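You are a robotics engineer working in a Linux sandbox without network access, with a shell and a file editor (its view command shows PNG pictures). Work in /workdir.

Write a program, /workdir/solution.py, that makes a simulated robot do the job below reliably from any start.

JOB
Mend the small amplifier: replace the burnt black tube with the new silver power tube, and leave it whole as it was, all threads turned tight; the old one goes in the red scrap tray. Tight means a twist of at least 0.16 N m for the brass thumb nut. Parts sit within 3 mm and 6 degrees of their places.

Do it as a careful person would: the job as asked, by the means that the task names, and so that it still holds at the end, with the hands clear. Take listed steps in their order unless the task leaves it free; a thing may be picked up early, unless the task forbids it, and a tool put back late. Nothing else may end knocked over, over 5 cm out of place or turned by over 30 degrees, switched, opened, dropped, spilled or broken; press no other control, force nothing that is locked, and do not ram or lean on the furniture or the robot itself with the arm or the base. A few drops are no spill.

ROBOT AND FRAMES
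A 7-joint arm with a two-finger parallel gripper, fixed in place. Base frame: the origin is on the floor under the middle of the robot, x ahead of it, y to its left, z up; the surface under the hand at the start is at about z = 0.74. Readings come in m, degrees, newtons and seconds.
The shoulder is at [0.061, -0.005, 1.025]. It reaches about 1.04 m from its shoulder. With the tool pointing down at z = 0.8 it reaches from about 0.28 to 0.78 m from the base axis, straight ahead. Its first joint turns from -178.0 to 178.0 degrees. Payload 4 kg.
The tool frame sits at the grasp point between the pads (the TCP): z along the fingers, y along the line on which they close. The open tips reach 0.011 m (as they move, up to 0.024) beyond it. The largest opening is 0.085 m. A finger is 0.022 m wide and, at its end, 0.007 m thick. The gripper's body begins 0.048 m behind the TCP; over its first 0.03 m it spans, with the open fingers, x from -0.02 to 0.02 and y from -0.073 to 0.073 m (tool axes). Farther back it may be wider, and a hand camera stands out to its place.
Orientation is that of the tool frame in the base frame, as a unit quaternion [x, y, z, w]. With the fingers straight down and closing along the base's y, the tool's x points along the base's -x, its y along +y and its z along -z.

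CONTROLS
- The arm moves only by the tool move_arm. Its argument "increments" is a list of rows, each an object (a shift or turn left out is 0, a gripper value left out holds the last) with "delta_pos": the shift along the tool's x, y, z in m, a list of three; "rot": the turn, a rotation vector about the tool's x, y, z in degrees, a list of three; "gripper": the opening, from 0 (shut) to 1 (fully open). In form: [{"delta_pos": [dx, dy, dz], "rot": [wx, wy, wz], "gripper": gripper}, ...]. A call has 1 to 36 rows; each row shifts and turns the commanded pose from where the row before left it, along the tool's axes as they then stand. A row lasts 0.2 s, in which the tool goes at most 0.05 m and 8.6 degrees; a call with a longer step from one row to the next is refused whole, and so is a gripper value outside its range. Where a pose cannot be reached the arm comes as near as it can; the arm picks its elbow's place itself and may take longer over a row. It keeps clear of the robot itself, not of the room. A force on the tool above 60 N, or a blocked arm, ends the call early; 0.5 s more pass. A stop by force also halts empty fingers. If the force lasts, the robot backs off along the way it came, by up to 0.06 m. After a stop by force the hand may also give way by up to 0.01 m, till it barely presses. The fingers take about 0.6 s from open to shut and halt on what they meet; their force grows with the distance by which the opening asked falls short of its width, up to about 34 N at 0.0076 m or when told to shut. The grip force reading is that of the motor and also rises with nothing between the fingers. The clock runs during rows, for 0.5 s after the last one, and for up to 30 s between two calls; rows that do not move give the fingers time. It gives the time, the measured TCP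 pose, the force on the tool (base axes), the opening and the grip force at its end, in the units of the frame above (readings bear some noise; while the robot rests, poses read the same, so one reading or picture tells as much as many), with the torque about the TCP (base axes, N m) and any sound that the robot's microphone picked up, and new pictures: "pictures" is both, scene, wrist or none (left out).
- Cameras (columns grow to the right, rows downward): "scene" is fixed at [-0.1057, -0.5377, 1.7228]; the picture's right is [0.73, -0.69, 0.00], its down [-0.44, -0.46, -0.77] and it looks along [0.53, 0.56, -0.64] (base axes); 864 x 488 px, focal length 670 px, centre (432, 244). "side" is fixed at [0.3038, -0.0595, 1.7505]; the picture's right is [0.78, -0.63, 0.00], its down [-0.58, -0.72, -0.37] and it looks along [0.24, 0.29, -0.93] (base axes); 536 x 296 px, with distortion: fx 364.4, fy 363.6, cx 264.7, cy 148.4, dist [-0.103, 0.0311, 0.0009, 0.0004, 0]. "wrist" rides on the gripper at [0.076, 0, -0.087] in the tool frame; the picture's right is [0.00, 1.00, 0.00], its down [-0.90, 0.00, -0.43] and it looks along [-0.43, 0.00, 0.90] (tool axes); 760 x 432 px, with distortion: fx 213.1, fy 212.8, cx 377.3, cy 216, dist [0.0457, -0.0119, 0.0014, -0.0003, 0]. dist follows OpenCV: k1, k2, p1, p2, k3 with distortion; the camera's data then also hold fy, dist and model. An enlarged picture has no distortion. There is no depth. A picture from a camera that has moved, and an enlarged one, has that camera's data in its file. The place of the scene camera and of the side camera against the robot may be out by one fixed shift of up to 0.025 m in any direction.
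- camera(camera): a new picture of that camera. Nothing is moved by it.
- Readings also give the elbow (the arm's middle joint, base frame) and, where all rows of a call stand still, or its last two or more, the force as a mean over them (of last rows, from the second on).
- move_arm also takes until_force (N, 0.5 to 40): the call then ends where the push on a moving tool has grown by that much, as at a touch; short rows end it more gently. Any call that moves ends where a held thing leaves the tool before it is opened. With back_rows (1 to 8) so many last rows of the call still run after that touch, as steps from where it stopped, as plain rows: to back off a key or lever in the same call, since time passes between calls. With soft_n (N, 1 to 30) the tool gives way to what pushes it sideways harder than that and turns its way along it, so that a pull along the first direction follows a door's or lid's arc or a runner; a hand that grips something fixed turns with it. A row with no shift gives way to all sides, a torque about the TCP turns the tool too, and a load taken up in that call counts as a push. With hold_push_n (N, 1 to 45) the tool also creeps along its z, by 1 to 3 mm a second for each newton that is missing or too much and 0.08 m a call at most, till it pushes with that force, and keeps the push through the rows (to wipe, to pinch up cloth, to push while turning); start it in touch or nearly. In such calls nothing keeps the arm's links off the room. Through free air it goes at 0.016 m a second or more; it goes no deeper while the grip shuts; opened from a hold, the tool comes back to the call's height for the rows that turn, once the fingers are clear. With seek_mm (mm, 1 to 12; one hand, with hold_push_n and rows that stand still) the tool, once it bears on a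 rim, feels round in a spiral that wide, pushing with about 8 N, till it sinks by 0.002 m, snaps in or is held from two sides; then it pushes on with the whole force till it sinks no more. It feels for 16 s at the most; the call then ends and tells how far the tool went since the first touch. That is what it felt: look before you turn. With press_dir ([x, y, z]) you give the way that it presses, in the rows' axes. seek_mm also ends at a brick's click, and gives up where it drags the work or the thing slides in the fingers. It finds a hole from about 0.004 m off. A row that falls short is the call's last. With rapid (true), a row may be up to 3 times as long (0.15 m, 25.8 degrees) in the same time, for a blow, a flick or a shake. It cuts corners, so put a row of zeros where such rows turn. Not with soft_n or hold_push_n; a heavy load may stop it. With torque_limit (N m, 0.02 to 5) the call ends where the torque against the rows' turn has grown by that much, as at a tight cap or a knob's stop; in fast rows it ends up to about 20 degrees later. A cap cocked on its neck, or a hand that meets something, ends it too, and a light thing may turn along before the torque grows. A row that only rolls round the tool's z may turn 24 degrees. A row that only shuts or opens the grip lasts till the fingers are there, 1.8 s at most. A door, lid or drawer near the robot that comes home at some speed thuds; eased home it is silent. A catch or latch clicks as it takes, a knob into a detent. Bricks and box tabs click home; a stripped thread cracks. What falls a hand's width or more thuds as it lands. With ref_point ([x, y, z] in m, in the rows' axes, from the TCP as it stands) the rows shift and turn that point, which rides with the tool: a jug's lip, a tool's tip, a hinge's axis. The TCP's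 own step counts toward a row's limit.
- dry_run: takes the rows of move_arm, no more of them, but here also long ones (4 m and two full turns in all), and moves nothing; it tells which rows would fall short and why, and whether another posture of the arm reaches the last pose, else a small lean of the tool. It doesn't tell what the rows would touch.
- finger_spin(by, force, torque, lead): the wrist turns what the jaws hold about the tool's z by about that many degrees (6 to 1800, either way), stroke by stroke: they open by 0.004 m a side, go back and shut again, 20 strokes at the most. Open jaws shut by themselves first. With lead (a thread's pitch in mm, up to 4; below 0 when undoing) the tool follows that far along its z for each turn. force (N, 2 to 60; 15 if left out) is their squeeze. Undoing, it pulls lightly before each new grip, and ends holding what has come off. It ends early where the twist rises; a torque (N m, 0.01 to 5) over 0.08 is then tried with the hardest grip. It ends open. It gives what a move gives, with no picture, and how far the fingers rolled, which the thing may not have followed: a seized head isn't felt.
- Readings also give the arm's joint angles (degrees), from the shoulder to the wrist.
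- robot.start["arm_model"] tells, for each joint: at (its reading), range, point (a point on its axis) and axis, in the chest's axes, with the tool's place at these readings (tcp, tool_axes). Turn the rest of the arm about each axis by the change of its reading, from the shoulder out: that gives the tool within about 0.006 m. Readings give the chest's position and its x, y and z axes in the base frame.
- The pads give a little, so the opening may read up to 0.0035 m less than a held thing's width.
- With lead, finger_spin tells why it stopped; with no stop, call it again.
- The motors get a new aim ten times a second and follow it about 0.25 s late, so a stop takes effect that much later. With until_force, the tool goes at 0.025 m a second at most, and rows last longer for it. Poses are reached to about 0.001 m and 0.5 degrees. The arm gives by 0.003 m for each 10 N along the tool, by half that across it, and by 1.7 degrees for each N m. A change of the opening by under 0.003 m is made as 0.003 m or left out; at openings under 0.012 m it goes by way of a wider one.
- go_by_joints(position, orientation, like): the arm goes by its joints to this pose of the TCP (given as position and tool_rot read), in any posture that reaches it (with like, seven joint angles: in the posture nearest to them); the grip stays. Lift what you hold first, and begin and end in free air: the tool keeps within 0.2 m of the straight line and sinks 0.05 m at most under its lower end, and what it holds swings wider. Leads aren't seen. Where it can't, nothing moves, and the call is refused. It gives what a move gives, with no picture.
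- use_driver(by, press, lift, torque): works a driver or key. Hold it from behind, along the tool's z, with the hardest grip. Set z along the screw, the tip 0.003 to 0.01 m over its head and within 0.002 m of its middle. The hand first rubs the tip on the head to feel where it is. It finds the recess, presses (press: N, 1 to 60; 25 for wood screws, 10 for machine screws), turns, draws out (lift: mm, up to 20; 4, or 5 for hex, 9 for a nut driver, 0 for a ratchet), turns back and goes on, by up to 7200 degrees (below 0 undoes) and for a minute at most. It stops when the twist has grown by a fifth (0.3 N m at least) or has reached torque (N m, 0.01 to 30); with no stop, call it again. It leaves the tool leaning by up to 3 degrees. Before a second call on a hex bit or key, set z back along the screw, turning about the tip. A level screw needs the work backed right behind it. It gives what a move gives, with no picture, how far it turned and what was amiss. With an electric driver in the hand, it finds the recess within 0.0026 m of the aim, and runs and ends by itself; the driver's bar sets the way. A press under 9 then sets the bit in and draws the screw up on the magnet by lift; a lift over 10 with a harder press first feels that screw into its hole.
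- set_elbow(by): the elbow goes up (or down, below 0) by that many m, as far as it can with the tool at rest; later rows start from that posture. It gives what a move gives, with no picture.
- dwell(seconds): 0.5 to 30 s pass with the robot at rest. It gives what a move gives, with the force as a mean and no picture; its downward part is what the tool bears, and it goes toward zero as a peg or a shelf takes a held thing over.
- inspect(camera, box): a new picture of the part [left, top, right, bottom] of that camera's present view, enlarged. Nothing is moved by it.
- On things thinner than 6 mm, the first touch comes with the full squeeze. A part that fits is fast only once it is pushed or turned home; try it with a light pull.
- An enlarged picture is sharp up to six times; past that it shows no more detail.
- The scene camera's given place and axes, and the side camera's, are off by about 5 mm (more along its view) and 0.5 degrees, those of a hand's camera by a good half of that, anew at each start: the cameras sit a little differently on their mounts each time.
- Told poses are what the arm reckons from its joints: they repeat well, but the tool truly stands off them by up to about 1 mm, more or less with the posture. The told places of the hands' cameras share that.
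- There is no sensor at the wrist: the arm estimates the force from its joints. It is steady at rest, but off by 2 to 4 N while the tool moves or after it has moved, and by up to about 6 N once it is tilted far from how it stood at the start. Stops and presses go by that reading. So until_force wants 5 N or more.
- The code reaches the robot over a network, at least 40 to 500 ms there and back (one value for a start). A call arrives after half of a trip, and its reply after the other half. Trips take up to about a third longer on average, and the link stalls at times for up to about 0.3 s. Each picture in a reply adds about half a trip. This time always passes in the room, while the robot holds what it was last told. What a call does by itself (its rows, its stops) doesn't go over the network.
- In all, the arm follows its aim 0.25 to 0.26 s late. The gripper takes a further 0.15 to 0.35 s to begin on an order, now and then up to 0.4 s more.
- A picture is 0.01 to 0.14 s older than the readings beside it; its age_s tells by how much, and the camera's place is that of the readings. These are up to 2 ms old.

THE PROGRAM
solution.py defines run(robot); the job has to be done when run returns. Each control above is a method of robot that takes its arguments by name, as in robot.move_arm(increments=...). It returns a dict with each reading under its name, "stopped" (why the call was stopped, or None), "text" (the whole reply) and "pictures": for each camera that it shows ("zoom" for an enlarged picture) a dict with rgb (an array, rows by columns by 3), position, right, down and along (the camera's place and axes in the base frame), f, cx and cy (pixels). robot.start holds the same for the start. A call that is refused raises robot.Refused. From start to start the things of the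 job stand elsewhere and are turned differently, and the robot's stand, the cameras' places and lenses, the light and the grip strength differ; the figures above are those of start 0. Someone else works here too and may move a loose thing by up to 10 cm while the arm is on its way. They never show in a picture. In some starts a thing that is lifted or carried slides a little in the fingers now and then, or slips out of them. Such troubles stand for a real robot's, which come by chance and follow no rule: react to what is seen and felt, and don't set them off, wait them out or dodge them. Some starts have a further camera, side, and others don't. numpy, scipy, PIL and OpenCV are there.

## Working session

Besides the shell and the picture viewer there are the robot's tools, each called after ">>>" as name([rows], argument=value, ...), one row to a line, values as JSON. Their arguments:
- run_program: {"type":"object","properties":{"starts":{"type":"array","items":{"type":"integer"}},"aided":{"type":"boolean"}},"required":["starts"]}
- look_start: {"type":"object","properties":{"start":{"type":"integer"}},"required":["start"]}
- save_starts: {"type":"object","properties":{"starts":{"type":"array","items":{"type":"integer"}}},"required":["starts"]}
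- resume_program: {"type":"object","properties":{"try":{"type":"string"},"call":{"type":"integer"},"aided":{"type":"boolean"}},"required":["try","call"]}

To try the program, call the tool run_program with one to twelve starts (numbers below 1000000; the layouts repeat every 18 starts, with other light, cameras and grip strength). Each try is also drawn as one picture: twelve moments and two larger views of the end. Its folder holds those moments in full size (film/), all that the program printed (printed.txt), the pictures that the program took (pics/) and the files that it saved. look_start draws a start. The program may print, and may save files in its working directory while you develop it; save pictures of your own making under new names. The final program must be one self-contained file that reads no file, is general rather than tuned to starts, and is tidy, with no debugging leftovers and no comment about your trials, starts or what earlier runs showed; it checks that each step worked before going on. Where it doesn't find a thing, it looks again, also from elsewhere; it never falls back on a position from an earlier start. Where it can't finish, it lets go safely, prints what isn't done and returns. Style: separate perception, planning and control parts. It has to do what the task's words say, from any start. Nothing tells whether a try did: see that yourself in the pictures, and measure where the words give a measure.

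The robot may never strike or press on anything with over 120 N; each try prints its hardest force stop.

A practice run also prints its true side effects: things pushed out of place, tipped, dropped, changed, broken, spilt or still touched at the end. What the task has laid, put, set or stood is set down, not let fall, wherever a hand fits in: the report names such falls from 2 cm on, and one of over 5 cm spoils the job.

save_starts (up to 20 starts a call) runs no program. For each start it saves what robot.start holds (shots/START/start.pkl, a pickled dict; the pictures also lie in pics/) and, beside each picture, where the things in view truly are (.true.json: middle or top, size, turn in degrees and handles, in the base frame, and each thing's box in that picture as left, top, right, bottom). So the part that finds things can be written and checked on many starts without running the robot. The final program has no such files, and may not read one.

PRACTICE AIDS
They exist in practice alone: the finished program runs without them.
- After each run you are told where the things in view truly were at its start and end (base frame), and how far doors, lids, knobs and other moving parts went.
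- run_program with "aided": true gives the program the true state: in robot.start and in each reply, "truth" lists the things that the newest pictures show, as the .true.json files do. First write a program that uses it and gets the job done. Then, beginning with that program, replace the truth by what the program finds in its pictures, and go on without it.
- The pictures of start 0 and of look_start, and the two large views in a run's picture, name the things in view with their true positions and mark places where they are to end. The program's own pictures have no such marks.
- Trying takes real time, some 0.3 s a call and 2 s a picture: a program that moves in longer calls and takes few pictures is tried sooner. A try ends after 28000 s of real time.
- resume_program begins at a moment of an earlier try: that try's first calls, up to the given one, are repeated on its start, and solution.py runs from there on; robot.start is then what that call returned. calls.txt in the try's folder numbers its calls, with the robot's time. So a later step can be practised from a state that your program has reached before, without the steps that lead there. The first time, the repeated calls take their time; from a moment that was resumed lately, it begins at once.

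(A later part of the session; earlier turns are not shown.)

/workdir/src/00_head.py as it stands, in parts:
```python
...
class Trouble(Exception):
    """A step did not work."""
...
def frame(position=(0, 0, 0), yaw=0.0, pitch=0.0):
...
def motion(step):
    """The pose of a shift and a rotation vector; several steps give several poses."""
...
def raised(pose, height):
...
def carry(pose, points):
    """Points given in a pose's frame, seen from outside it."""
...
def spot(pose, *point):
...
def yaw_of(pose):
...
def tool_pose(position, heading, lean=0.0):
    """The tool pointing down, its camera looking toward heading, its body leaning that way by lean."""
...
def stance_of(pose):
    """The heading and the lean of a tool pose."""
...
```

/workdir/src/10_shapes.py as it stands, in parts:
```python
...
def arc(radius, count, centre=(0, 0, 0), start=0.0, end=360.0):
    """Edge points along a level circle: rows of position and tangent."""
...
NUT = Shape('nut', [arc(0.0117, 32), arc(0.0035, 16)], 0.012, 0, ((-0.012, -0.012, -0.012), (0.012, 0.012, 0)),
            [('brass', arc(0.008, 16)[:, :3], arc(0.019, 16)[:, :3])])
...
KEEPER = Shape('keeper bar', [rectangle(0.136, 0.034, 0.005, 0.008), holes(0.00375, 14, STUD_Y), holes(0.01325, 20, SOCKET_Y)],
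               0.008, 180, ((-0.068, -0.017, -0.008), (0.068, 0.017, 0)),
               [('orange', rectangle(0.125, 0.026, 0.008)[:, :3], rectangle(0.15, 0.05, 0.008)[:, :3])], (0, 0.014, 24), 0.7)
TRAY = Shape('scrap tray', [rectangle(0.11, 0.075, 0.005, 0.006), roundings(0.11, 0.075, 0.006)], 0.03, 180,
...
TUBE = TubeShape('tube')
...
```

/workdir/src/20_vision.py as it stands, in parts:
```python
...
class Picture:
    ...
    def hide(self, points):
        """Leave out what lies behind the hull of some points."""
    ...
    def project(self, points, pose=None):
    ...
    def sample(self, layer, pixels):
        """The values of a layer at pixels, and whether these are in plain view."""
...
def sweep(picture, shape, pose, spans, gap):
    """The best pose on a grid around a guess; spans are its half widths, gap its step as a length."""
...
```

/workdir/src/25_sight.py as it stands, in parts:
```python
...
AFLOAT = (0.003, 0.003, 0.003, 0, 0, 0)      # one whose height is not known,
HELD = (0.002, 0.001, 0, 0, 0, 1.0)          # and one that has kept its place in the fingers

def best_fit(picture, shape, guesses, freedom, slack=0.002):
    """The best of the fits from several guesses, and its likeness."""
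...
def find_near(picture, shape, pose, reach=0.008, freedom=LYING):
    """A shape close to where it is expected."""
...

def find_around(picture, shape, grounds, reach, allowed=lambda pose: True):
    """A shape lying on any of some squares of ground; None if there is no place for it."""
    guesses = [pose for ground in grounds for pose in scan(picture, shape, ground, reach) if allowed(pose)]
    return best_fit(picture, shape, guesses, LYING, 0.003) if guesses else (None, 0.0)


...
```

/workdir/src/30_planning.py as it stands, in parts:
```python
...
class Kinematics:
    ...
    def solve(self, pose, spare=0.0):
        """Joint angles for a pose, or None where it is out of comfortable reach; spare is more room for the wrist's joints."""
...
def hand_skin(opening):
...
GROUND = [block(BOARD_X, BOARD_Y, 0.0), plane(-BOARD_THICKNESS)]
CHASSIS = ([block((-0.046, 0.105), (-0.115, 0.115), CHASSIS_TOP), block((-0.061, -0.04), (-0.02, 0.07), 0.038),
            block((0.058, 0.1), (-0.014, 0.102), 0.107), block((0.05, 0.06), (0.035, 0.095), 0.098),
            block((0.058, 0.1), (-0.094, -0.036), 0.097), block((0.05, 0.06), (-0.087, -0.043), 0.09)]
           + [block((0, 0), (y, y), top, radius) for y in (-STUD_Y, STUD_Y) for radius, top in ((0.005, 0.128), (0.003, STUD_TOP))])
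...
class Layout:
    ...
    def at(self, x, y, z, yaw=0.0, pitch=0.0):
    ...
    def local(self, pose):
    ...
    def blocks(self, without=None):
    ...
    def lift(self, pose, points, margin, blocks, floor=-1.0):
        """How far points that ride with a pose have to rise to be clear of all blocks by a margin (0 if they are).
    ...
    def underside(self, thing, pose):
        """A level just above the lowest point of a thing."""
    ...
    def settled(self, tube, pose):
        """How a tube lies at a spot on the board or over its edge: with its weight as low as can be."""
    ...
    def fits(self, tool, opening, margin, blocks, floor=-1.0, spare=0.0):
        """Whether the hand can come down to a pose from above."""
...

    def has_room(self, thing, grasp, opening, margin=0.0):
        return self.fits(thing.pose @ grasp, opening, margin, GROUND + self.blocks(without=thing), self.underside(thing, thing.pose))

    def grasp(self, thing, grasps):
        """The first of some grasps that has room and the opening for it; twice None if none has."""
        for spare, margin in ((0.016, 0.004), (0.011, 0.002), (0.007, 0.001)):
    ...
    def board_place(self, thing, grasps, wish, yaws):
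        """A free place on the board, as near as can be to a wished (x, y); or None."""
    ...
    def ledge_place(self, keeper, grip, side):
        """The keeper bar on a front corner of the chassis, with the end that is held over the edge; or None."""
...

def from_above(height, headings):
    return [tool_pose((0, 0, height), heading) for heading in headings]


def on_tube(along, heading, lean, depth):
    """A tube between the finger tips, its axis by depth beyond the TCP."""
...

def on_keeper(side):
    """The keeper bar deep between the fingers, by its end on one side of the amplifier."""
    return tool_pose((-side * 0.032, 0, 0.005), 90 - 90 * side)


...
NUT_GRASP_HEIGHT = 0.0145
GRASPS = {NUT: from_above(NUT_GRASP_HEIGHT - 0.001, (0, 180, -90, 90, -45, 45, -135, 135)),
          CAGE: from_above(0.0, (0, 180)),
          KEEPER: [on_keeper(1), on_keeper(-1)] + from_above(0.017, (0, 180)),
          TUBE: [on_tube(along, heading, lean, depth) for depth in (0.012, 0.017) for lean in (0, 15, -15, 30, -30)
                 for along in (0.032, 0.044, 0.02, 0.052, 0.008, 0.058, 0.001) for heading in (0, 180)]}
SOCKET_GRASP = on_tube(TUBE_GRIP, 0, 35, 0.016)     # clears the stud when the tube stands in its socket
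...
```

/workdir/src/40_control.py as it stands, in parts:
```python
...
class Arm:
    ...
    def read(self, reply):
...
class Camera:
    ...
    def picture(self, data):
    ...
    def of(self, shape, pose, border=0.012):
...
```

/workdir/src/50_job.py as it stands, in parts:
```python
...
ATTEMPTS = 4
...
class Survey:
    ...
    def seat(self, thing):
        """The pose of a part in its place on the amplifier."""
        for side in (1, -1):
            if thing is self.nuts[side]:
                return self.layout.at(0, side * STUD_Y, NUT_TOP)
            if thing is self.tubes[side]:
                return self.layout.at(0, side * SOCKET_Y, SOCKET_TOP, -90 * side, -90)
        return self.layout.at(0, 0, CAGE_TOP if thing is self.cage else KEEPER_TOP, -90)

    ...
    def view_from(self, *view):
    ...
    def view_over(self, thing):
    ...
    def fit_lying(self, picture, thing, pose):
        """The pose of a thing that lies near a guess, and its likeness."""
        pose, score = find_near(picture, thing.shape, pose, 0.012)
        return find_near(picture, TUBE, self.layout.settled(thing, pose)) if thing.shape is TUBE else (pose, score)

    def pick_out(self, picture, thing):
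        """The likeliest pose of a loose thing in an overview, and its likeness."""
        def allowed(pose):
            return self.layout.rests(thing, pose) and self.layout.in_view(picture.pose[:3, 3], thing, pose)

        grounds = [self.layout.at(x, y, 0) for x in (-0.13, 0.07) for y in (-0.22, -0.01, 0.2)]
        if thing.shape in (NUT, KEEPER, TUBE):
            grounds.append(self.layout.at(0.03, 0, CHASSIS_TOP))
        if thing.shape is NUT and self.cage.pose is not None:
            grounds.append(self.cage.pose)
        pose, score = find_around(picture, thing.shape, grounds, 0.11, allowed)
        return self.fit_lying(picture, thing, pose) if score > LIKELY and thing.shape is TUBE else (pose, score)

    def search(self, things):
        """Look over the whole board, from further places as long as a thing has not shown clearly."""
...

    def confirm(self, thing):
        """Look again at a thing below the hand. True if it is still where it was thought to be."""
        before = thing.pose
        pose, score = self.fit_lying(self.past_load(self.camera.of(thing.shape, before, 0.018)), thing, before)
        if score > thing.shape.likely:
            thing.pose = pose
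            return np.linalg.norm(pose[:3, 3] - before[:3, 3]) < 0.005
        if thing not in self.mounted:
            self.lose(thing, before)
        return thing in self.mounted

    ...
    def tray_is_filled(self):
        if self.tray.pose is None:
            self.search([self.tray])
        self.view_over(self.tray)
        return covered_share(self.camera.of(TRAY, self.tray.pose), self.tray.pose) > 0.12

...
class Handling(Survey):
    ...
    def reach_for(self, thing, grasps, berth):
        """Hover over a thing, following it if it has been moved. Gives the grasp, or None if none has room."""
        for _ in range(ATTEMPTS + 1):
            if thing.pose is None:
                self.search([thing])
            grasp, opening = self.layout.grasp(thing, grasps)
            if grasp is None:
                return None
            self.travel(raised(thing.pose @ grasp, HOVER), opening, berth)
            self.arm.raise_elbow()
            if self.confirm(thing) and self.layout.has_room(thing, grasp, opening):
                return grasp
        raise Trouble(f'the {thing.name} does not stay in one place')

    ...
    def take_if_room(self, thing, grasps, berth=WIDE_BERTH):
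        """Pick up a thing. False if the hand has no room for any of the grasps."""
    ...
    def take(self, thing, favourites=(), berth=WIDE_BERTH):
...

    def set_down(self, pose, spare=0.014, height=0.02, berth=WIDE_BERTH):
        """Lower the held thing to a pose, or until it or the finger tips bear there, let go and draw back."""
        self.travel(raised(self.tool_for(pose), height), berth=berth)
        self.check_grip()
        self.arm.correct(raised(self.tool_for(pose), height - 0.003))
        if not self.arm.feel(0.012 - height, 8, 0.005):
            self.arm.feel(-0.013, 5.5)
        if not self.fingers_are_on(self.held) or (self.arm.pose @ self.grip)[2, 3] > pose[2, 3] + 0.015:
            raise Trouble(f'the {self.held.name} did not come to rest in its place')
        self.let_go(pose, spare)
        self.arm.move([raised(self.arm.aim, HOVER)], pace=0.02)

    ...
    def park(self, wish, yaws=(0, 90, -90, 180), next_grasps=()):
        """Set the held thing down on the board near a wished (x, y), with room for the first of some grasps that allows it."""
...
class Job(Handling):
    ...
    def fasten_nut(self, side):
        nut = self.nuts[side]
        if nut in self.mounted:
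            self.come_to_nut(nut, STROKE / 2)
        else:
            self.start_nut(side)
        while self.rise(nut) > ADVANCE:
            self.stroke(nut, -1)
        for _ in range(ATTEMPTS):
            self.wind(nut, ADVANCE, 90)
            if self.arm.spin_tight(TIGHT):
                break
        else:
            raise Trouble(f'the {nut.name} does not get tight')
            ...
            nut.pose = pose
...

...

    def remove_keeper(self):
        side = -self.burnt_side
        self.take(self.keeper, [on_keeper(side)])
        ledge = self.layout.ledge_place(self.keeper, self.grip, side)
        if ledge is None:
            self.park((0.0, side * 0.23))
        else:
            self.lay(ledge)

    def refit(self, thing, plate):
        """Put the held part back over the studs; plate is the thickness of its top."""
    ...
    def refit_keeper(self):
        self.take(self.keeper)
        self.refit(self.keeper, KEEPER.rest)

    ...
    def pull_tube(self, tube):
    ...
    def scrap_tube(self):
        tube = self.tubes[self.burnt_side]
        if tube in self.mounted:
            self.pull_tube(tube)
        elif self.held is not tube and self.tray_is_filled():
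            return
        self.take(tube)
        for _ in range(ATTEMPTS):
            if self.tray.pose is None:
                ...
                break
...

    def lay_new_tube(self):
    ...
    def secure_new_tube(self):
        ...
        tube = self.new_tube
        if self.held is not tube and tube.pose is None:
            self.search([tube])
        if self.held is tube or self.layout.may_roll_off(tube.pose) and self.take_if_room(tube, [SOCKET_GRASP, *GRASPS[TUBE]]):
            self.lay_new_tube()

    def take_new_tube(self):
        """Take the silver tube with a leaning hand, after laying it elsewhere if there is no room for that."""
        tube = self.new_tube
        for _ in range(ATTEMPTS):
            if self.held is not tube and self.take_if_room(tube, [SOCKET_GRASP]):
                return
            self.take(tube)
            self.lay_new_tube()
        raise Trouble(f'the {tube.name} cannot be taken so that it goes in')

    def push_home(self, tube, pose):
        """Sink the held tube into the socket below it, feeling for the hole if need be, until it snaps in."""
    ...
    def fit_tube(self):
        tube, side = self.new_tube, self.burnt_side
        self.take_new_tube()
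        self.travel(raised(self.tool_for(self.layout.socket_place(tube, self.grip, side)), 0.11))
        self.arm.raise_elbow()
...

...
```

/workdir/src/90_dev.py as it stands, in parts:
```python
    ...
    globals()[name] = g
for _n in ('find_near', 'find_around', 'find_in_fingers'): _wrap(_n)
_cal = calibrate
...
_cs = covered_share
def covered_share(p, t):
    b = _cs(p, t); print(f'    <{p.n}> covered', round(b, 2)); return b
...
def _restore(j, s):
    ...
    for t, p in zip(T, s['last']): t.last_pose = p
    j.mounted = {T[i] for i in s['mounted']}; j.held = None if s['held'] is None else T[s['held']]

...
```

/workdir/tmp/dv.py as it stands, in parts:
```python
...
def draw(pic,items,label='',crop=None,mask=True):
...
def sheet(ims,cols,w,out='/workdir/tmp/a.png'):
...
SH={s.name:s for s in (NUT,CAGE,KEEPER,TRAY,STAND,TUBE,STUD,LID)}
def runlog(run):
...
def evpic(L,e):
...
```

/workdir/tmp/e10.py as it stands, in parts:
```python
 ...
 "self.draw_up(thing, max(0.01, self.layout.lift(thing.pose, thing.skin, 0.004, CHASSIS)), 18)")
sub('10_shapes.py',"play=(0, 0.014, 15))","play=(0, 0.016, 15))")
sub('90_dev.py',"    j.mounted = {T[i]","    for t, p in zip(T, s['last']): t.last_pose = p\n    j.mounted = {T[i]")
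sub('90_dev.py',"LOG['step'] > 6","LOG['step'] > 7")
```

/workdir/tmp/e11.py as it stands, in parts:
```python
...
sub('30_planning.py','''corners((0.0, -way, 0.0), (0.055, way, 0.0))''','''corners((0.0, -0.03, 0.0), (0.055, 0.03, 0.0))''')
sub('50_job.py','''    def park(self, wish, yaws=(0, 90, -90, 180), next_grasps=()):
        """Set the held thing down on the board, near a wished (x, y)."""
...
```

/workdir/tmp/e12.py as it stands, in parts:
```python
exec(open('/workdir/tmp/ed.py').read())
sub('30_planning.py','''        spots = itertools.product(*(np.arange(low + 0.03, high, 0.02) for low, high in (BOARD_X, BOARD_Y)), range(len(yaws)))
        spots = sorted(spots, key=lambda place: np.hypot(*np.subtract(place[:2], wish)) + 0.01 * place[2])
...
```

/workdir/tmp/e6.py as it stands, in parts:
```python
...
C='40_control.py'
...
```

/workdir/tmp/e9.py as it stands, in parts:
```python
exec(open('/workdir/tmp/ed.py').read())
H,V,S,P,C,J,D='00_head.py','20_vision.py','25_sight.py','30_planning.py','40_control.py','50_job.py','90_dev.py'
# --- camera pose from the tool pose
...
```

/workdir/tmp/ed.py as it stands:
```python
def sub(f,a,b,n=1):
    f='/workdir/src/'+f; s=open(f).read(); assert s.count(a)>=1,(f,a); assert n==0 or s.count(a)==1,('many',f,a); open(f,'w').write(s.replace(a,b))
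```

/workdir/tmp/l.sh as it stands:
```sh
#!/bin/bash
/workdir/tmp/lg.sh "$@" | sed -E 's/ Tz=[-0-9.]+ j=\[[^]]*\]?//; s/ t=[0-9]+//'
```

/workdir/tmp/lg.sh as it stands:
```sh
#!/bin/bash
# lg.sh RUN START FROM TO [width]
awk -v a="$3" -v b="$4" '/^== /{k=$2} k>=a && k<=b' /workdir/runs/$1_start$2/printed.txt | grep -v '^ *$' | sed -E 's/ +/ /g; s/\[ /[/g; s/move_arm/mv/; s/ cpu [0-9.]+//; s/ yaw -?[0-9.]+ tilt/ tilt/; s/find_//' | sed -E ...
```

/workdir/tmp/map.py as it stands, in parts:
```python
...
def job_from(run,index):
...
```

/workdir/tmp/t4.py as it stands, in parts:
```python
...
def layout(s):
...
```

```bash
cd /workdir; cat > tmp/t9.py <<'EOF'
exec(open('/workdir/tmp/dv.py').read())
ims=[]
for s in (50,51,52,53,55,57):
    L=runlog(f'021_start{s}'); e=L['events'][-1]
    im=draw(evpic(L,e),[(SH[e['shape']],e['pose'])],f"{s} {e['n']} {e['score']:.2f}")
    q=np.linalg.inv(e['amp'])@e['pose']; print(s,q[:3,3]*1000,yaw_of(q))
    ims.append(im)
sheet(ims,3,520)
EOF
python3 tmp/t9.py
```

```text
50 [-37.33  66.94  58.  ] -113.42774399157675
51 [-90.47  72.33   8.  ] -102.09095649898946
52 [-28.77  67.7   58.  ] -6.037451705755762
53 [-88.36  76.63   8.  ] -104.30945132859607
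55 [-94.56  71.75   8.  ] -106.51833989911073
57 [-27.25  63.42  58.  ] -178.95812492002145
```

View /workdir/tmp/a.png

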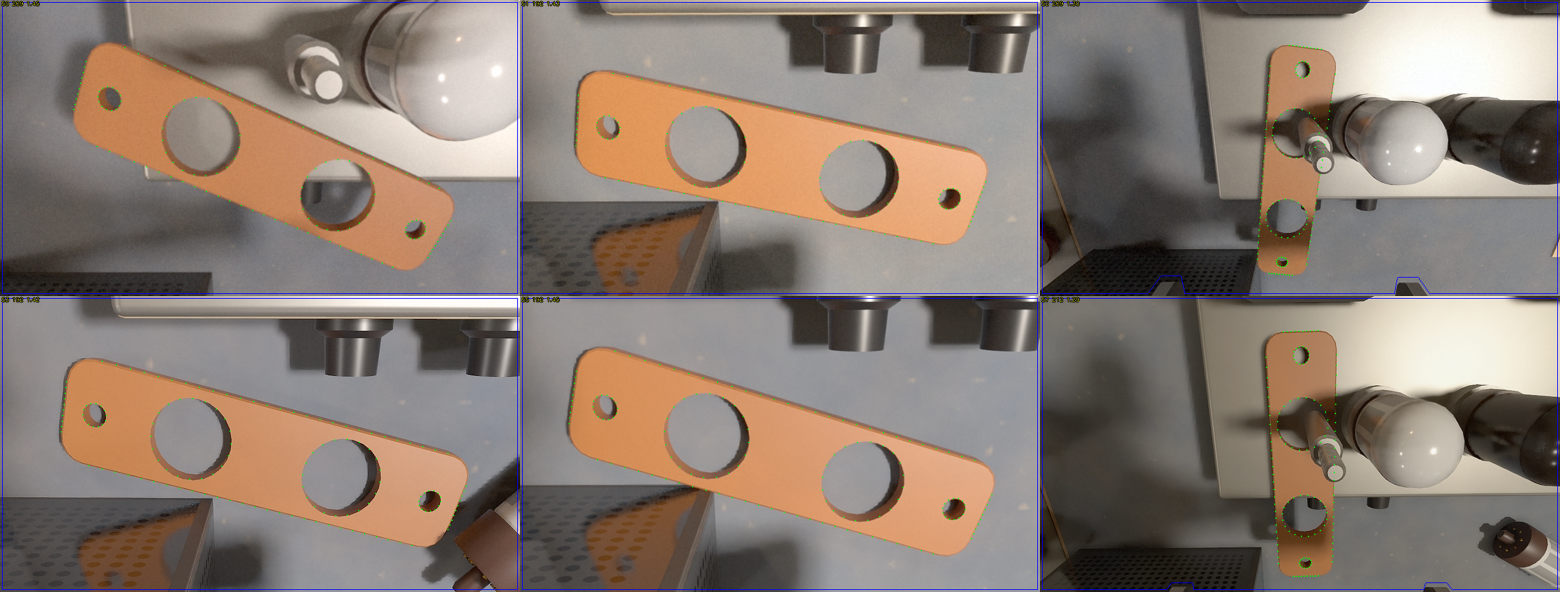

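```bash
cd /workdir; bash tmp/l.sh 021 54 8 9 150 | grep -v " mv \|dwell\|set_el" | cut -c1-140 | tail -32; bash tmp/l.sh 021 49 9 10 150 | grep -v " mv \|dwell\|set_el" | cut -c1-140 | head -24
```

```text
== 8 take off the keeper bar (after call 183)
 <185> near keeper bar s=1.21 [-0.1 -0.1 136. ] yaw -89.9 el 0.0 moved [0.1 -0.1 0. 0. 0. 0.1] TRUE d=[0. 0.2 0.1] tilt 0
 <192> in_fingers keeper bar s=1.34 [-0.5 -0.2 164.8] yaw -89.8 el -0.0 moved [0.2 -0. 0. -0. 0. 0.3] TRUE d=[-0.4 1.1 -0.1] tilt 1
 !!DROP 8 0.04629399322788902
take off the keeper bar: dropped
 <201> around keeper bar s=0.68 [168.1 186.3 8. ] yaw 90.0 el 0.0 TRUE d=[168.2 187.6 -127.9] tilt 0
 <203> around keeper bar s=0.48 [-217.4 -324.2 8. ] yaw 90.1 el 0.0 TRUE d=[-217.3 -322.9 -127.9] tilt 0
 <205> around keeper bar s=0.43 [-204.8 -104.5 8. ] yaw 134.2 el 0.0 TRUE d=[-204.7 -103.2 -127.9] tilt 0
 <207> around keeper bar s=0.49 [35.8 -3.5 58. ] yaw 90.4 el 0.0 TRUE d=[35.9 -2.2 -77.9] tilt 0
 <209> around keeper bar s=0.50 [36.9 16.9 58. ] yaw 89.9 el 0.0 TRUE d=[37. 18.2 -77.9] tilt 0
take off the keeper bar: the keeper bar was not found
 <212> around keeper bar s=0.75 [167.1 186.2 8. ] yaw 90.1 el 0.0 TRUE d=[167.2 187.5 -127.9] tilt 0
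 <214> around keeper bar s=0.48 [-216.6 -323. 8. ] yaw 90.1 el 0.0 TRUE d=[-216.5 -321.7 -127.9] tilt 0
 <216> around keeper bar s=0.45 [-48.1 269.6 8. ] yaw -0.3 el 0.0 TRUE d=[-48. 270.9 -127.9] tilt 0
 <218> around keeper bar s=0.49 [35.1 -3.7 58. ] yaw 90.5 el 0.0 TRUE d=[35.2 -2.3 -77.9] tilt 0
 <220> around keeper bar s=0.52 [36.2 15.9 58. ] yaw 89.8 el 0.0 TRUE d=[36.3 17.2 -77.9] tilt 0
 <222> near keeper bar s=0.44 [171.7 189.1 8. ] yaw -90.0 el 0.0 moved [-2.9 4.6 0. 0. 0. -0.2]
take off the keeper bar: the hand has no room around the keeper bar
 TEXT out of reach, approached as far as the arm can: row 2 (row 2: joint 4 at its end (1 is at the shoulder); short by 0.01 m and 0.0 degre
take off the keeper bar: the arm was stopped: out of reach
SUMMARY ['8:dropped', '8:the keeper bar was not found', '8:the hand has no room around the keeper bar', '8:the arm was stopped: out of reach
== 9 put the black tube in the scrap tray (after call 201)
 !!DROP 9 0.055825594355059224
put the black tube in the scrap tray: dropped
 <217> covered 0.0
 <219> around tube s=0.61 [-84.1 266.4 16. ] yaw -90.0 el 0.0 TRUE d=[-72.7 47.2 12.5] tilt 0
 <219> near tube s=0.60 [-84.1 266.4 16. ] yaw -90.2 el 0.0 moved [-0. 0.1 0. 0. 0. -0.2] TRUE d=[-72.7 47.2 12.5] tilt 0
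 <219> near tube s=0.55 [-84.3 267. 16.1] yaw -90.4 el -1.5 moved [-0.6 -0.2 0. 0. 0. -0.2] TRUE d=[-73. 47.8 11.8] tilt 0
 <221> around tube s=0.53 [10. -307.5 16. ] yaw 15.7 el 0.0 TRUE d=[134.3 -167.6 0.5] tilt 92
 <223> around tube s=0.76 [-120.9 -111.6 16. ] yaw -15.8 el 0.0 TRUE d=[3.4 12.3 0.5] tilt 92
 <223> near tube s=1.21 [-123.9 -125.6 16. ] yaw -13.6 el 0.0 moved [0.9 -14.3 0. 0. 0. 2.2] TRUE d=[0.7 -0.6 0.5] tilt 92
 <223> near tube s=1.15 [-124.6 -125.3 16.1] yaw -14.9 el -1.5 moved [-0.7 0.1 -0. -0. 0. -1.3] TRUE d=[-0.2 -1. -0.2] tilt 92
 <225> near tube s=1.24 [-124.7 -124. 16.1] yaw -15.1 el -1.5 moved [-0.5 1.3 0. 0. -0. -0.2] TRUE d=[-0.3 0.2 -0.2] tilt 92
 <225> near tube s=1.24 [-124.7 -124. 16.1] yaw -15.1 el -1.5 moved [-0. -0. 0. 0. 0. -0.] TRUE d=[-0.3 0.2 -0.2] tilt 92
put the black tube in the scrap tray: the hand has no room around the black tube
 <228> covered 0.0
 <230> near tube s=1.26 [-124.5 -124. 16.1] yaw -15.2 el -1.5 moved [0.2 0.1 0. -0. -0. -0. ] TRUE d=[-0.2 0.2 -0.2] tilt 92
 <230> near tube s=1.26 [-124.5 -124. 16.1] yaw -15.2 el -1.5 moved [0. -0. -0. -0. 0. 0.] TRUE d=[-0.2 0.2 -0.2] tilt 92
put the black tube in the scrap tray: the hand has no room around the black tube
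 <233> covered 0.0
 <235> near tube s=1.26 [-124.7 -124.1 16.1] yaw -15.0 el -1.5 moved [-0.2 -0.2 0. -0. 0. 0.1] TRUE d=[-0.4 0.2 -0.2] tilt 92
 <235> near tube s=1.26 [-124.8 -124.1 16.1] yaw -15.0 el -1.5 moved [-0. -0. 0. 0. 0. -0.] TRUE d=[-0.4 0.2 -0.2] tilt 92
put the black tube in the scrap tray: the hand has no room around the black tube
SUMMARY ['8:dropped', '9:dropped', '9:the hand has no room around the black tube', '9:the hand has no room around the black tube', '9:the ha
```

```bash
cd /workdir; cat > tmp/t10.py <<'EOF'
exec(open('/workdir/tmp/dv.py').read())
def tones(picture,pose):
    eye=spot(np.linalg.inv(pose),*picture.pose[:3,3]); toward=np.degrees(np.arctan2(eye[2],eye[1]))
    out=[]
    for xs in ((0.004,0.008,0.013),(0.046,0.052,0.058)):
        pts=np.vstack([arc(0.015,7,(0,0,x),toward-50,toward+50)[:,[2,0,1]] for x in xs])
        v,seen=picture.sample(picture.image,picture.project(carry(pose,pts)))
        out.append(np.median(v[seen]) if seen.any() else np.nan)
    return out+[np.median(picture.image[picture.clear>0])]
res={'silver':[], 'black':[]}
for d in sorted(glob.glob('/workdir/runs/02[01]_start*'))+sorted(glob.glob('/workdir/runs/018_start*')):
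    L=runlog(d.split('/')[-1]); done=set()
    for e in L['events']:
        if e['shape']!='tube' or e['score']<0.75 or e['n'] in done: continue
        c=spot(e['pose'],.03,0,0); T=[t for t in e['truth'] if 'centre' in t and t['name'].endswith(' tube')]
        if not T: continue
        t=min(T,key=lambda t:np.linalg.norm(t['centre']-c))
        if np.linalg.norm(t['centre']-c)>0.008: continue
        done.add(e['n'])
        if e['f']=='find_in_fingers' and 'silver' in t['name']: continue
        res['silver' if 'silver' in t['name'] else 'black'].append(tones(evpic(L,e),e['pose']))
for k,v in res.items():
    v=np.array(v); print(k,len(v))
    for name,x in (('base',v[:,0]),('glass',v[:,1]),('g/b',(v[:,1]+5)/(v[:,0]+5)),('g/med',(v[:,1]+5)/(v[:,2]+5))): print('  ',name,np.nanpercentile(x,[0,5,25,50,75,95,100]))
EOF
python3 tmp/t10.py
```

```text
silver 133
   base [12.  21.  33.  55.  61.  72.4 83. ]
   glass [ 58.   65.6 105.  173.  194.  222.2 253. ]
   g/b [ 1.02  1.11  2.26  2.91  3.81  7.55 10.95]
   g/med [0.5  0.64 1.14 1.6  1.76 2.31 3.35]
black 42
   base [49.   56.1  64.25 72.5  77.   83.8  87.  ]
   glass [ 3.    3.05  5.    5.5  11.75 17.9  22.  ]
   g/b [0.1  0.1  0.12 0.14 0.24 0.31 0.33]
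   g/med [0.06 0.06 0.07 0.08 0.16 0.18 0.21]
```

```bash
cd /workdir; cat > tmp/e13.py <<'EOF'
exec(open('/workdir/tmp/ed.py').read())
sub('10_shapes.py',"(0, 0.014, 24), 0.7)","(0, 0.014, 24), 0.8)")
sub('25_sight.py','''HELD = (0.002,''','''ASKEW = (0.01, 0.01, 0.006, 5, 8, 5)         # one that is propped up,
HELD = (0.002,''')
sub('25_sight.py','''def find_around(''','''def find_perched(picture, shape, seat):
    """A shape in its seat, or else caught a little above it and aslant."""
    seated = find_near(picture, shape, seat, 0.004)
    guesses = [sweep(picture, shape, raised(seat, height), (0.008, 0.008, 0, 0, 0, 5), 0.0015) for height in (0.006, 0.012, 0.018, 0.024)]
    perched = best_fit(picture, shape, guesses, ASKEW, 0.004)
    return perched if perched[1] > seated[1] + 0.1 else seated


def find_around(''')
sub('25_sight.py','''def covered_share(''','''def looks_burnt(picture, tube):
    """Whether the glass of a tube that is seen from the side is much darker than its base."""
    _, y, z = spot(np.linalg.inv(tube), *picture.pose[:3, 3])
    toward, tones = np.degrees(np.arctan2(z, y)), []
    for rings in ((0.004, 0.008, 0.013), (0.046, 0.052, 0.058)):
        points = np.vstack([arc(0.015, 7, (0, 0, x), toward - 50, toward + 50)[:, [2, 0, 1]] for x in rings])
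        tones.append(np.median(picture.sample(picture.image, picture.project(carry(tube, points)))[0]) + 5)
    return tones[1] < 0.6 * tones[0]


def covered_share(''')
sub('30_planning.py','''GRASPS = {NUT:''','''KEEPER_GRASPS = [on_keeper(1), on_keeper(-1)] + from_above(0.017, (0, 180))     # those in which it can be fitted
GRASPS = {NUT:''')
sub('30_planning.py','''          KEEPER: [on_keeper(1), on_keeper(-1)] + from_above(0.017, (0, 180)),
''','''          KEEPER: KEEPER_GRASPS + [tool_pose((sign * along, 0, height), heading) for along in (0.016, 0.032, 0.048, 0.058)
                                   for height in (0.005, 0.017) for sign in (1, -1) for heading in (0, 180)],
''')
sub('50_job.py',"SOCKET_TOP, -90 * side, -90)","SOCKET_TOP, 0, -90)")
sub('50_job.py','''        pose, score = find_near(picture, thing.shape, pose, 0.012)
        return find_near(picture, TUBE, self.layout.settled(thing, pose)) if thing.shape is TUBE else (pose, score)
''','''        pose, score = find_near(picture, thing.shape, pose, 0.012)
        if thing.shape is TUBE:
            pose, score = find_near(picture, TUBE, self.layout.settled(thing, pose))
            if looks_burnt(picture, pose) == (thing is self.new_tube):
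                return pose, 0.0
        return pose, score
''')
sub('50_job.py','''        grounds = [self.layout.at(x, y, 0) for x in''','''        for twin in self.layout.things:
            if twin is not thing and twin.shape is thing.shape and twin.pose is not None:
                picture.hide(carry(twin.pose, twin.skin))
        grounds = [self.layout.at(x, y, 0) for x in''')
sub('50_job.py','''    def confirm(self, thing):''','''    def locate(self, thing):
        """Find a lost thing. A part may have dropped back onto the studs or into its socket."""
        if thing is self.held or thing.pose is not None:
            return
        if thing in (self.cage, self.keeper, *self.tubes.values()):
            self.view_from(-0.07, 0, 0.19, -180)
            seat = self.seat(thing)
            pose, score = find_perched(self.camera.of(thing.shape, seat, 0.025), thing.shape, seat)
            if score > thing.shape.likely:
                thing.pose = pose
                self.mounted.add(thing)
                return
        self.search([thing])

    def confirm(self, thing):''')
sub('50_job.py','''        if self.tray.pose is None:
            self.search([self.tray])
        self.view_over(self.tray)''','''        self.locate(self.tray)
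        self.view_over(self.tray)''')
sub('50_job.py','''            if thing.pose is None:
                self.search([thing])
            grasp, opening''','''            self.locate(thing)
            grasp, opening''')
sub('50_job.py','''            if self.tray.pose is None:
                self.search([self.tray])
''','''            self.locate(self.tray)
''')
sub('50_job.py','''        if self.held is not tube and tube.pose is None:
            self.search([tube])
''','''        self.locate(tube)
''')
sub('50_job.py','''    def set_down(self, pose''','''    def take_by(self, thing, grasps, lay):
        """Take a thing in one of some grasps; as long as there is no room for them, lay it elsewhere first."""
        for _ in range(ATTEMPTS):
            if self.held is not thing and self.take_if_room(thing, grasps):
                return
            self.take(thing)
            lay()
        raise Trouble(f'the {thing.name} cannot be taken so that it goes in')

    def set_down(self, pose''')
sub('50_job.py','''    def take_new_tube(self):
        """Take the silver tube with a leaning hand, after laying it elsewhere if there is no room for that."""
        tube = self.new_tube
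        for _ in range(ATTEMPTS):
            if self.held is not tube and self.take_if_room(tube, [SOCKET_GRASP]):
                return
            self.take(tube)
            self.lay_new_tube()
        raise Trouble(f'the {tube.name} cannot be taken so that it goes in')

''','')
sub('50_job.py','''        self.take_new_tube()
''','''        self.tubes[side] = tube
        self.locate(tube)
        if tube in self.mounted:
            self.pull_tube(tube)
        else:
            self.take_by(tube, [SOCKET_GRASP], self.lay_new_tube)
''')
sub('50_job.py','''        if tube in self.mounted:
            self.pull_tube(tube)
        elif self.held is not tube and self.tray_is_filled():
            return
        self.take(tube)
''','''        if tube not in (self.held, *self.mounted) and self.tray_is_filled():
            return
        self.locate(tube)
        if tube in self.mounted:
            self.pull_tube(tube)
        self.take(tube)
''')
sub('50_job.py','''    def remove_keeper(self):
        side = -self.burnt_side
        self.take(self.keeper, [on_keeper(side)])
        ledge = self.layout.ledge_place(self.keeper, self.grip, side)
        if ledge is None:
            self.park((0.0, side * 0.23))
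        else:
            self.lay(ledge)
''','''    def lay_keeper(self):
        side = -self.burnt_side
        ledge = self.layout.ledge_place(self.keeper, self.grip, side)
        if ledge is None:
            self.park((0.0, side * 0.23), next_grasps=KEEPER_GRASPS[2:])
        else:
            self.lay(ledge)

    def remove_keeper(self):
        self.take(self.keeper, [on_keeper(-self.burnt_side)])
        self.lay_keeper()
''')
sub('50_job.py','''        self.take(self.keeper)
        self.refit(''','''        self.take_by(self.keeper, KEEPER_GRASPS, self.lay_keeper)
        self.refit(''')
sub('50_job.py','''        for _ in range(ATTEMPTS):
            try:''','''        for _ in range(ATTEMPTS + 2):
            try:''')
sub('90_dev.py',"('find_near', 'find_around', 'find_in_fingers')","('find_near', 'find_around', 'find_in_fingers', 'find_perched')")
sub('90_dev.py',"    j.mounted = {T[i]","    if s['index'] > 10: j.tubes[j.burnt_side] = j.new_tube\n    j.mounted = {T[i]")
EOF
python3 tmp/e13.py; cat > tmp/t11.py <<'EOF'
import sys; argv=sys.argv; sys.argv=sys.argv[:1]
exec(open('/workdir/tmp/map.py').read())
def loc(L,p): q=L.local(p); return f"({q[0,3]*1000:.0f},{q[1,3]*1000:.0f},{q[2,3]*1000:.0f},{yaw_of(q):.0f})"
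for s in (50,51,52,53,55,57):
    lay,st,L=job_from(f'021_start{s}',8); k=lay.things[5]; k.pose=L['events'][-1]['pose']
    g,o=lay.grasp(k,GRASPS[KEEPER]); out=f'{s} {loc(lay,k.pose)} '
    if g is None: print(out,'NOGRASP'); continue
    out+=f'{g[:3,3]*1000} h {stance_of(g)[0]:.0f} o {o:.4f} lift {lay.lift(k.pose,k.skin,.004,CHASSIS):.3f}'
    p=lay.ledge_place(k,np.linalg.inv(g),1)
    if p is None:
        for ng in KEEPER_GRASPS[2:]+[g]:
            p=lay.board_place(k,[ng,g],(0,.23),(0,90,-90,180))
            if p is not None: break
    print(out,loc(lay,p))
EOF
python3 tmp/t11.py
```

```text
50 (-37,67,58,-113) [-48.   0.  17.] h -0 o 0.0495 lift 0.004 (-28,105,58,-100)
51 (-90,72,8,-102)  NOGRASP
52 (-29,68,58,-6) [-48.   0.   5.] h 180 o 0.0495 lift 0.107 (-28,105,58,-100)
53 (-88,77,8,-104)  NOGRASP
55 (-95,72,8,-107) [48.  0. 17.] h -0 o 0.0445 lift 0.000 (-28,105,58,80)
57 (-27,63,58,-179) [32.  0. 17.] h -0 o 0.0445 lift 0.107 (-28,105,58,80)
```

```bash
cd /workdir; cat > tmp/e14.py <<'EOF'
exec(open('/workdir/tmp/ed.py').read())
sub('30_planning.py','''          KEEPER: KEEPER_GRASPS + [tool_pose((sign * along, 0, height), heading) for along in (0.016, 0.032, 0.048, 0.058)
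                                   for height in (0.005, 0.017) for sign in (1, -1) for heading in (0, 180)],
''','''          KEEPER: KEEPER_GRASPS + [tool_pose((sign * along, 0, height), sign * heading) for sign in (1, -1) for height in (0.005, 0.017)
                                   for along, heading in (*itertools.product((0.016, 0.032, 0.048), (0, 180)), (0.051, 90), (0.051, -90))],
''')
sub('30_planning.py','''    def has_room(self, thing, grasp, opening, margin=0.0):
''','''    def has_room(self, thing, grasp, opening, margin=0.0):
        in_hole = thing.shape is KEEPER and abs(grasp[0, 1]) > 0.7      # taken lengthwise, one finger stands in a hole
        if in_hole and opening > thing.width + 0.008:
            return False
''')
EOF
python3 tmp/e14.py; python3 tmp/t11.py;  python3 build.py dev extra=exp/drop.py "drops=(8,9)" stop_after=9
```

```text
50 (-37,67,58,-113) [-48.   0.  17.] h -0 o 0.0495 lift 0.004 (-28,105,58,-100)
51 (-90,72,8,-102)  NOGRASP
52 (-29,68,58,-6) [-48.   0.   5.] h -180 o 0.0495 lift 0.107 (-28,105,58,-100)
53 (-88,77,8,-104)  NOGRASP
55 (-95,72,8,-107) [48.  0. 17.] h -0 o 0.0445 lift 0.000 (-28,105,58,80)
57 (-27,63,58,-179) [48.  0.  5.] h -0 o 0.0445 lift 0.107 (-28,105,58,80)
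1923 lines
```

```bash
cd /workdir; cat > tmp/t12.py <<'EOF'
import sys; argv=sys.argv; sys.argv=sys.argv[:1]
exec(open('/workdir/tmp/map.py').read())
for s in (51,53):
    lay,st,L=job_from(f'021_start{s}',8); k=lay.things[5]; k.pose=L['events'][-1]['pose']
    for al,h in ((.051,90),(.051,-90),(-.051,90),(-.051,-90),(0,90),(0,-90),(.048,0),(.048,180),(-.048,0),(-.048,180)):
        t=k.pose@tool_pose((al,0,.017),h); pts=hand_skin(.04); out=[]
        for b in GROUND+lay.blocks(without=k):
            l=lay.lift(t,pts,.001,[b],lay.underside(k,k.pose))
            if l: out.append((np.round(b.middle*1000).tolist(),round(b.top*1000),round(l*1000,1)))
        print(s,al,h,round(stance_of(lay.local(t))[0]),lay.kinematics.solve(t) is not None,out)
EOF
python3 tmp/t12.py
```

```text
51 0.051 90 -12 False []
51 0.051 -90 168 True [([0.0, 26.0], 135, np.float64(31.0)), ([0.0, -26.0], 135, np.float64(31.0))]
51 -0.051 90 -12 True [([-129.0, 170.0], 92, np.float64(44.8))]
51 -0.051 -90 168 True [([-129.0, 170.0], 92, np.float64(44.8))]
51 0 90 -12 False [([-129.0, 170.0], 92, np.float64(51.1))]
51 0 -90 168 True [([0.0, 26.0], 135, np.float64(31.0)), ([-129.0, 170.0], 92, np.float64(51.1))]
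51 0.048 0 -102 True [([30.0, 0.0], 50, np.float64(2.1)), ([-50.0, 25.0], 38, np.float64(2.8))]
51 0.048 180 78 True [([30.0, 0.0], 50, np.float64(2.1)), ([-50.0, 25.0], 38, np.float64(2.8))]
51 -0.048 0 -102 True [([30.0, 0.0], 50, np.float64(37.1)), ([-130.0, 142.0], 104, np.float64(68.8)), ([-129.0, 170.0], 92, np.float64(91.1))]
51 -0.048 180 78 True [([30.0, 0.0], 50, np.float64(37.1)), ([-130.0, 142.0], 104, np.float64(68.8)), ([-129.0, 170.0], 92, np.float64(91.1))]
53 0.051 90 -14 True [([-100.0, -16.0], 32, np.float64(31.5))]
53 0.051 -90 166 True [([0.0, 26.0], 135, np.float64(31.0)), ([0.0, -26.0], 135, np.float64(31.0)), ([-100.0, -16.0], 32, np.float64(31.5))]
53 -0.051 90 -14 True [([-129.0, 170.0], 92, np.float64(11.0))]
53 -0.051 -90 166 True [([-129.0, 170.0], 92, np.float64(11.0))]
53 0 90 -14 True [([-129.0, 170.0], 92, np.float64(11.0))]
53 0 -90 166 True [([0.0, 58.0], 128, np.float64(24.0)), ([0.0, 26.0], 135, np.float64(31.0)), ([-129.0, 170.0], 92, np.float64(11.0))]
53 0.048 0 -104 True [([30.0, 0.0], 50, np.float64(2.1)), ([-50.0, 25.0], 38, np.float64(2.8))]
53 0.048 180 76 True [([30.0, 0.0], 50, np.float64(2.1)), ([-50.0, 25.0], 38, np.float64(2.8))]
53 -0.048 0 -104 True [([30.0, 0.0], 50, np.float64(37.1)), ([-129.0, 142.0], 104, np.float64(64.6)), ([-129.0, 170.0], 92, np.float64(91.1))]
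53 -0.048 180 76 True [([30.0, 0.0], 50, np.float64(37.1)), ([-129.0, 142.0], 104, np.float64(64.6)), ([-129.0, 170.0], 92, np.float64(91.1))]
```

```bash
cd /workdir; cat > tmp/t12.py <<'EOF'
import sys; argv=sys.argv; sys.argv=sys.argv[:1]
exec(open('/workdir/tmp/map.py').read())
import collections
def G(al,h,z,lean=0,roll=0): return tool_pose((al,0,z-.024),h,lean)@motion((0,0,0,roll,0,0))@frame((0,0,-.024))
fam={'plain':[G(a,h,.017) for a in (0,.016,-.016,.032,-.032,.048,-.048) for h in (0,180)],
 'end':[G(a,h,.017) for a in (.06,-.06) for h in (0,180)],
 'roll6':[G(a,h,.0195,0,r) for a in (0,.025,-.025,.05,-.05) for h in (0,180) for r in (6,-6)],
 'roll10':[G(a,h,.021,0,r) for a in (0,.025,-.025,.05,-.05) for h in (0,180) for r in (10,-10)],
 'lean':[G(a,h,.0205,l) for a in (0,.025,-.025,.05,-.05) for h in (0,180) for l in (20,-20)],
 'hole':[G(a,h,.017) for a in (0,.051,-.051) for h in (90,-90)]}
rng=np.random.default_rng(0); C=collections.Counter(); N=0
for s in (50,51,52,53,55,57):
    lay,st,L=job_from(f'021_start{s}',8); k=lay.things[5]
    for i in range(25):
        while True:
            k.pose=lay.at(rng.uniform(-.13,-.06),rng.uniform(.02,.13),.008,rng.normal(-100,20))
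            if not lay.lift(k.pose,k.skin,0,[b for b in lay.blocks(without=k) if b.top>0.001]): break
        N+=1; ok=[f for f,gs in fam.items() if any(lay.fits(k.pose@g,.0405,.001,GROUND+lay.blocks(without=k),lay.underside(k,k.pose)) for g in gs)]
        C[tuple(ok) if 'plain' not in ok else 'plain']+=1
print(N); [print(v,k) for k,v in C.most_common()]
EOF
python3 tmp/t12.py
```

```text
150
60 plain
39 ()
16 ('hole',)
5 ('end', 'lean')
5 ('roll10', 'hole')
5 ('roll6', 'roll10', 'lean')
5 ('roll10',)
4 ('end', 'lean', 'hole')
3 ('roll6', 'roll10')
3 ('roll6', 'roll10', 'lean', 'hole')
2 ('end', 'roll6', 'roll10', 'lean')
1 ('lean',)
1 ('roll10', 'lean', 'hole')
1 ('roll6', 'lean', 'hole')
```

```bash
cd /workdir; cat > tmp/e15.py <<'EOF'
exec(open('/workdir/tmp/ed.py').read())
sub('50_job.py',"SOCKET_TOP, 0, -90)","SOCKET_TOP, -90 * side, -90)")
sub('50_job.py','''            self.view_from(-0.07, 0, 0.19, -180)
            seat = self.seat(thing)
''','''            side = next((side for side, tube in self.tubes.items() if tube is thing), 0)
            self.view_from(0, side * 0.105, 0.185, side * 90 - 180)
            seat = self.seat(thing)
''')
sub('30_planning.py','''          KEEPER: KEEPER_GRASPS + [tool_pose((sign * along, 0, height), sign * heading) for sign in (1, -1) for height in (0.005, 0.017)
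                                   for along, heading in (*itertools.product((0.016, 0.032, 0.048), (0, 180)), (0.051, 90), (0.051, -90))],
''','''          KEEPER: (KEEPER_GRASPS
                   + [pinch(along, heading, depth, roll) for depth, roll in ((0.019, 0), (0.007, 0), (0.0035, 9), (0.0035, -9))
                      for along in (0.016, -0.016, 0.032, -0.032, 0.048, -0.048) for heading in (0, 180)]
                   + [pinch(along, heading, 0.007) for along in (0.051, -0.051) for heading in (90, -90)]),
''')
sub('30_planning.py','''def on_keeper(side):
    """The keeper bar deep between the fingers, by its end on one side of the amplifier."""
    return tool_pose((-side * 0.032, 0, 0.005), 90 - 90 * side)
''','''def pinch(along, heading, depth, roll=0.0):
    """A flat thing between the fingers, their tips by depth below its top; roll tips the hand toward one finger."""
    return tool_pose((along, 0, -depth), heading) @ motion((0, 0, 0, roll, 0, 0)) @ frame((0, 0, -0.024))


def on_keeper(side):
    """The keeper bar deep between the fingers, by its end on one side of the amplifier."""
    return pinch(-side * 0.032, 90 - 90 * side, 0.019)
''')
sub('30_planning.py',"[on_keeper(1), on_keeper(-1)] + from_above(0.017, (0, 180))","[on_keeper(1), on_keeper(-1), pinch(0, 0, 0.007), pinch(0, 180, 0.007)]")
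sub('30_planning.py','''def from_above(height, headings):
    return [tool_pose((0, 0, height), heading) for heading in headings]


''','')
sub('30_planning.py',"from_above(NUT_GRASP_HEIGHT - 0.001, (0, 180, -90, 90, -45, 45, -135, 135))","[tool_pose((0, 0, NUT_GRASP_HEIGHT - 0.001), heading) for heading in (0, 180, -90, 90, -45, 45, -135, 135)]")
sub('30_planning.py',"from_above(0.0, (0, 180))","[pinch(0, heading, 0.024) for heading in (0, 180)]")
EOF
python3 tmp/e15.py; python3 tmp/t11.py;  python3 build.py dev extra=exp/drop.py "drops=(8,9)" stop_after=9
```

```text
50 (-37,67,58,-113) [-48.   0.  17.] h -0 o 0.0495 lift 0.004 (-28,105,58,-100)
51 (-90,72,8,-102) [48.   -3.75 20.2 ] h 180 o 0.0445 lift 0.000 (-28,105,58,80)
52 (-29,68,58,-6) [-48.  -0.   5.] h 180 o 0.0495 lift 0.107 (-28,105,58,-100)
53 (-88,77,8,-104) [48.   -3.75 20.2 ] h 180 o 0.0445 lift 0.000 (-28,105,58,80)
55 (-95,72,8,-107) [32.   -3.75 20.2 ] h 180 o 0.0495 lift 0.000 (-28,105,58,80)
57 (-27,63,58,-179) [32.    3.75 20.2 ] h -0 o 0.0495 lift 0.107 (-28,105,58,80)
1927 lines
```

>>> run_program(starts=[49,50,51,52,53,54,55,56,57,58], aided=true)

```text
start 49: the program ran to its end; ended at 861 s after 292 calls; force stops 0; side effects: none; picture: runs/022_start49/film.png
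truly, at the start (base frame, m): tube cage middle [0.465, -0.501, 0.843], turned -135.0 degrees; silver power tube middle [0.3, -0.529, 0.763], turned -60.0 degrees; brass thumb nut middle [0.506, -0.46, 0.895], turned -135.0 degrees; brass thumb nut middle [0.424, -0.542, 0.895], turned -135.0 degrees; scrap top [0.262, -0.666, 0.751], turned 133.0 degrees
truly, at the end (base frame, m): tube keeper bar middle [0.519, -0.407, 0.801], turned 35.0 degrees; tube cage middle [0.495, -0.289, 0.793], turned -135.0 degrees; silver power tube middle [0.484, -0.482, 0.84], turned -135.0 degrees; silver power tube middle [0.304, -0.527, 0.763], turned 25.0 degrees; brass thumb nut middle [0.514, -0.269, 0.845], turned -120.0 degrees; brass thumb nut middle [0.476, -0.308, 0.845], turned -108.0 degrees; burnt black tube middle [0.447, -0.519, 0.842], turned -135.0 degrees; scrap top [0.262, -0.666, 0.751], turned 133.0 degrees; amplifier chassis middle [0.481, -0.516, 0.823], turned -135.0 degrees; blue job board middle [0.451, -0.501, 0.75], turned -135.0 degrees; fret wax bottle middle [0.607, -0.218, 0.766], turned -135.0 degrees; fretboard oil bottle middle [0.66, -0.271, 0.78], turned -135.0 degrees; string cleaner bottle middle [0.709, -0.32, 0.782], turned -135.0 degrees; red scrap tray middle [0.262, -0.666, 0.762], turned 133.0 degrees; guitar polish bottle middle [0.762, -0.373, 0.79], turned -135.0 degrees; amplifier leaflet middle [0.649, -0.698, 0.873], turned -135.0 degrees
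                                                                                                                                                                                                                                                                                                                                                                                                                                                                                                                                                                                                                                                                                                                                                                                                                                                                                                                                                                                                                                                                                                                                                                                                                                                                                                                                                                                                                                                                                                                                                                                                                                                                                                                                                                                                                                                                                                                                                                                                                                                                                                                                                                                                                                                                                                
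SUMMARY ['8:dropped', '9:dropped', '9:the black tube was not found', '9:the black tube was not found', '9:the black tube was not found', '9:the black tube was not found', '9:the black tube was not found', 'GAVE UP'] ['DROP8:54mm@181', 'pop@210', 'DROP9:56mm@216'] t 861.4 calls 292 burnt -1

start 50: the program ran to its end; ended at 557 s after 263 calls; force stops 0; side effects: none; picture: runs/022_start50/film.png
truly, at the start (base frame, m): tube cage middle [0.501, -0.465, 0.843], turned -135.0 degrees; silver power tube middle [0.265, -0.477, 0.762], turned -4.0 degrees; brass thumb nut middle [0.542, -0.424, 0.895], turned -135.0 degrees; brass thumb nut middle [0.46, -0.506, 0.895], turned -135.0 degrees; scrap top [0.336, -0.63, 0.751], turned -125.0 degrees
truly, at the end (base frame, m): tube keeper bar middle [0.555, -0.371, 0.801], turned -145.0 degrees; tube cage middle [0.529, -0.253, 0.793], turned -135.0 degrees; silver power tube middle [0.519, -0.447, 0.84], turned -135.0 degrees; silver power tube middle [0.343, -0.474, 0.762], turned 111.0 degrees; brass thumb nut middle [0.55, -0.233, 0.845], turned -119.0 degrees; brass thumb nut middle [0.51, -0.272, 0.845], turned -110.0 degrees; burnt black tube middle [0.337, -0.628, 0.766], turned -30.0 degrees; scrap top [0.336, -0.63, 0.751], turned -125.0 degrees; red scrap tray middle [0.336, -0.63, 0.762], turned -125.0 degrees; wooden care kit middle [0.176, -0.741, 0.755], turned -135.0 degrees; blue job board middle [0.487, -0.465, 0.75], turned -135.0 degrees; amplifier chassis middle [0.516, -0.481, 0.823], turned -135.0 degrees; purple polishing cloth middle [0.37, -0.896, 0.761], its own corners [[0.306, -0.866, 0.741], [0.317, -0.977, 0.742], [0.413, -0.949, 0.764], [0.366, -0.804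, 0.741]], 18% lying open; amplifier leaflet middle [0.684, -0.663, 0.873], turned -135.0 degrees
                                                                                                                                                                                                                                                                                                                                                                                                                                                                                                                                                                                                                                                                                                                                                                                                                                                                                                                                                                                                                                                                                                                                                                                                                                                                                                                                                                                                                                                                                                                                                                                                                                                                                                                                                                                                                                                                                                                                                                                                                                                                                                                                                                                                                                                                                                                                                                                              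                                              
SUMMARY ['6:the load slipped out of the fingers', '8:dropped', '9:dropped'] ['DROP8:79mm@207', 'pop@236', 'DROP9:23mm@241'] t 556.2 calls 263 burnt -1

start 51: the program ran to its end; ended at 980 s after 337 calls; force stops 0; side effects: none; picture: runs/022_start51/film.png
truly, at the start (base frame, m): tube cage middle [0.683, 0.025, 0.843], turned -90.0 degrees; silver power tube middle [0.661, -0.19, 0.763], turned -49.0 degrees; brass thumb nut middle [0.683, 0.083, 0.895], turned -90.0 degrees; brass thumb nut middle [0.683, -0.033, 0.895], turned -90.0 degrees; scrap top [0.743, -0.185, 0.751], turned -90.0 degrees
truly, at the end (base frame, m): tube keeper bar middle [0.599, 0.079, 0.781], turned -149.0 degrees; tube cage middle [0.553, 0.194, 0.793], turned -90.0 degrees; silver power tube middle [0.683, 0.051, 0.84], turned -90.0 degrees; silver power tube middle [0.657, -0.194, 0.763], turned -134.0 degrees; brass thumb nut middle [0.553, 0.222, 0.845], turned -76.0 degrees; brass thumb nut middle [0.554, 0.167, 0.845], turned -73.0 degrees; burnt black tube middle [0.683, -0.001, 0.84], turned -90.0 degrees; scrap top [0.743, -0.185, 0.751], turned -90.0 degrees; blue job board middle [0.673, 0.015, 0.75], turned -90.0 degrees; amplifier chassis middle [0.705, 0.025, 0.823], turned -90.0 degrees; fret wax bottle middle [0.583, 0.325, 0.766], turned -90.0 degrees; fretboard oil bottle middle [0.658, 0.325, 0.78], turned -90.0 degrees; red scrap tray middle [0.743, -0.185, 0.762], turned -90.0 degrees; string cleaner bottle middle [0.728, 0.325, 0.782], turned -90.0 degrees; guitar polish bottle middle [0.803, 0.325, 0.79], turned -90.0 degrees; amplifier leaflet middle [0.953, 0.015, 0.873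], turned -90.0 degrees
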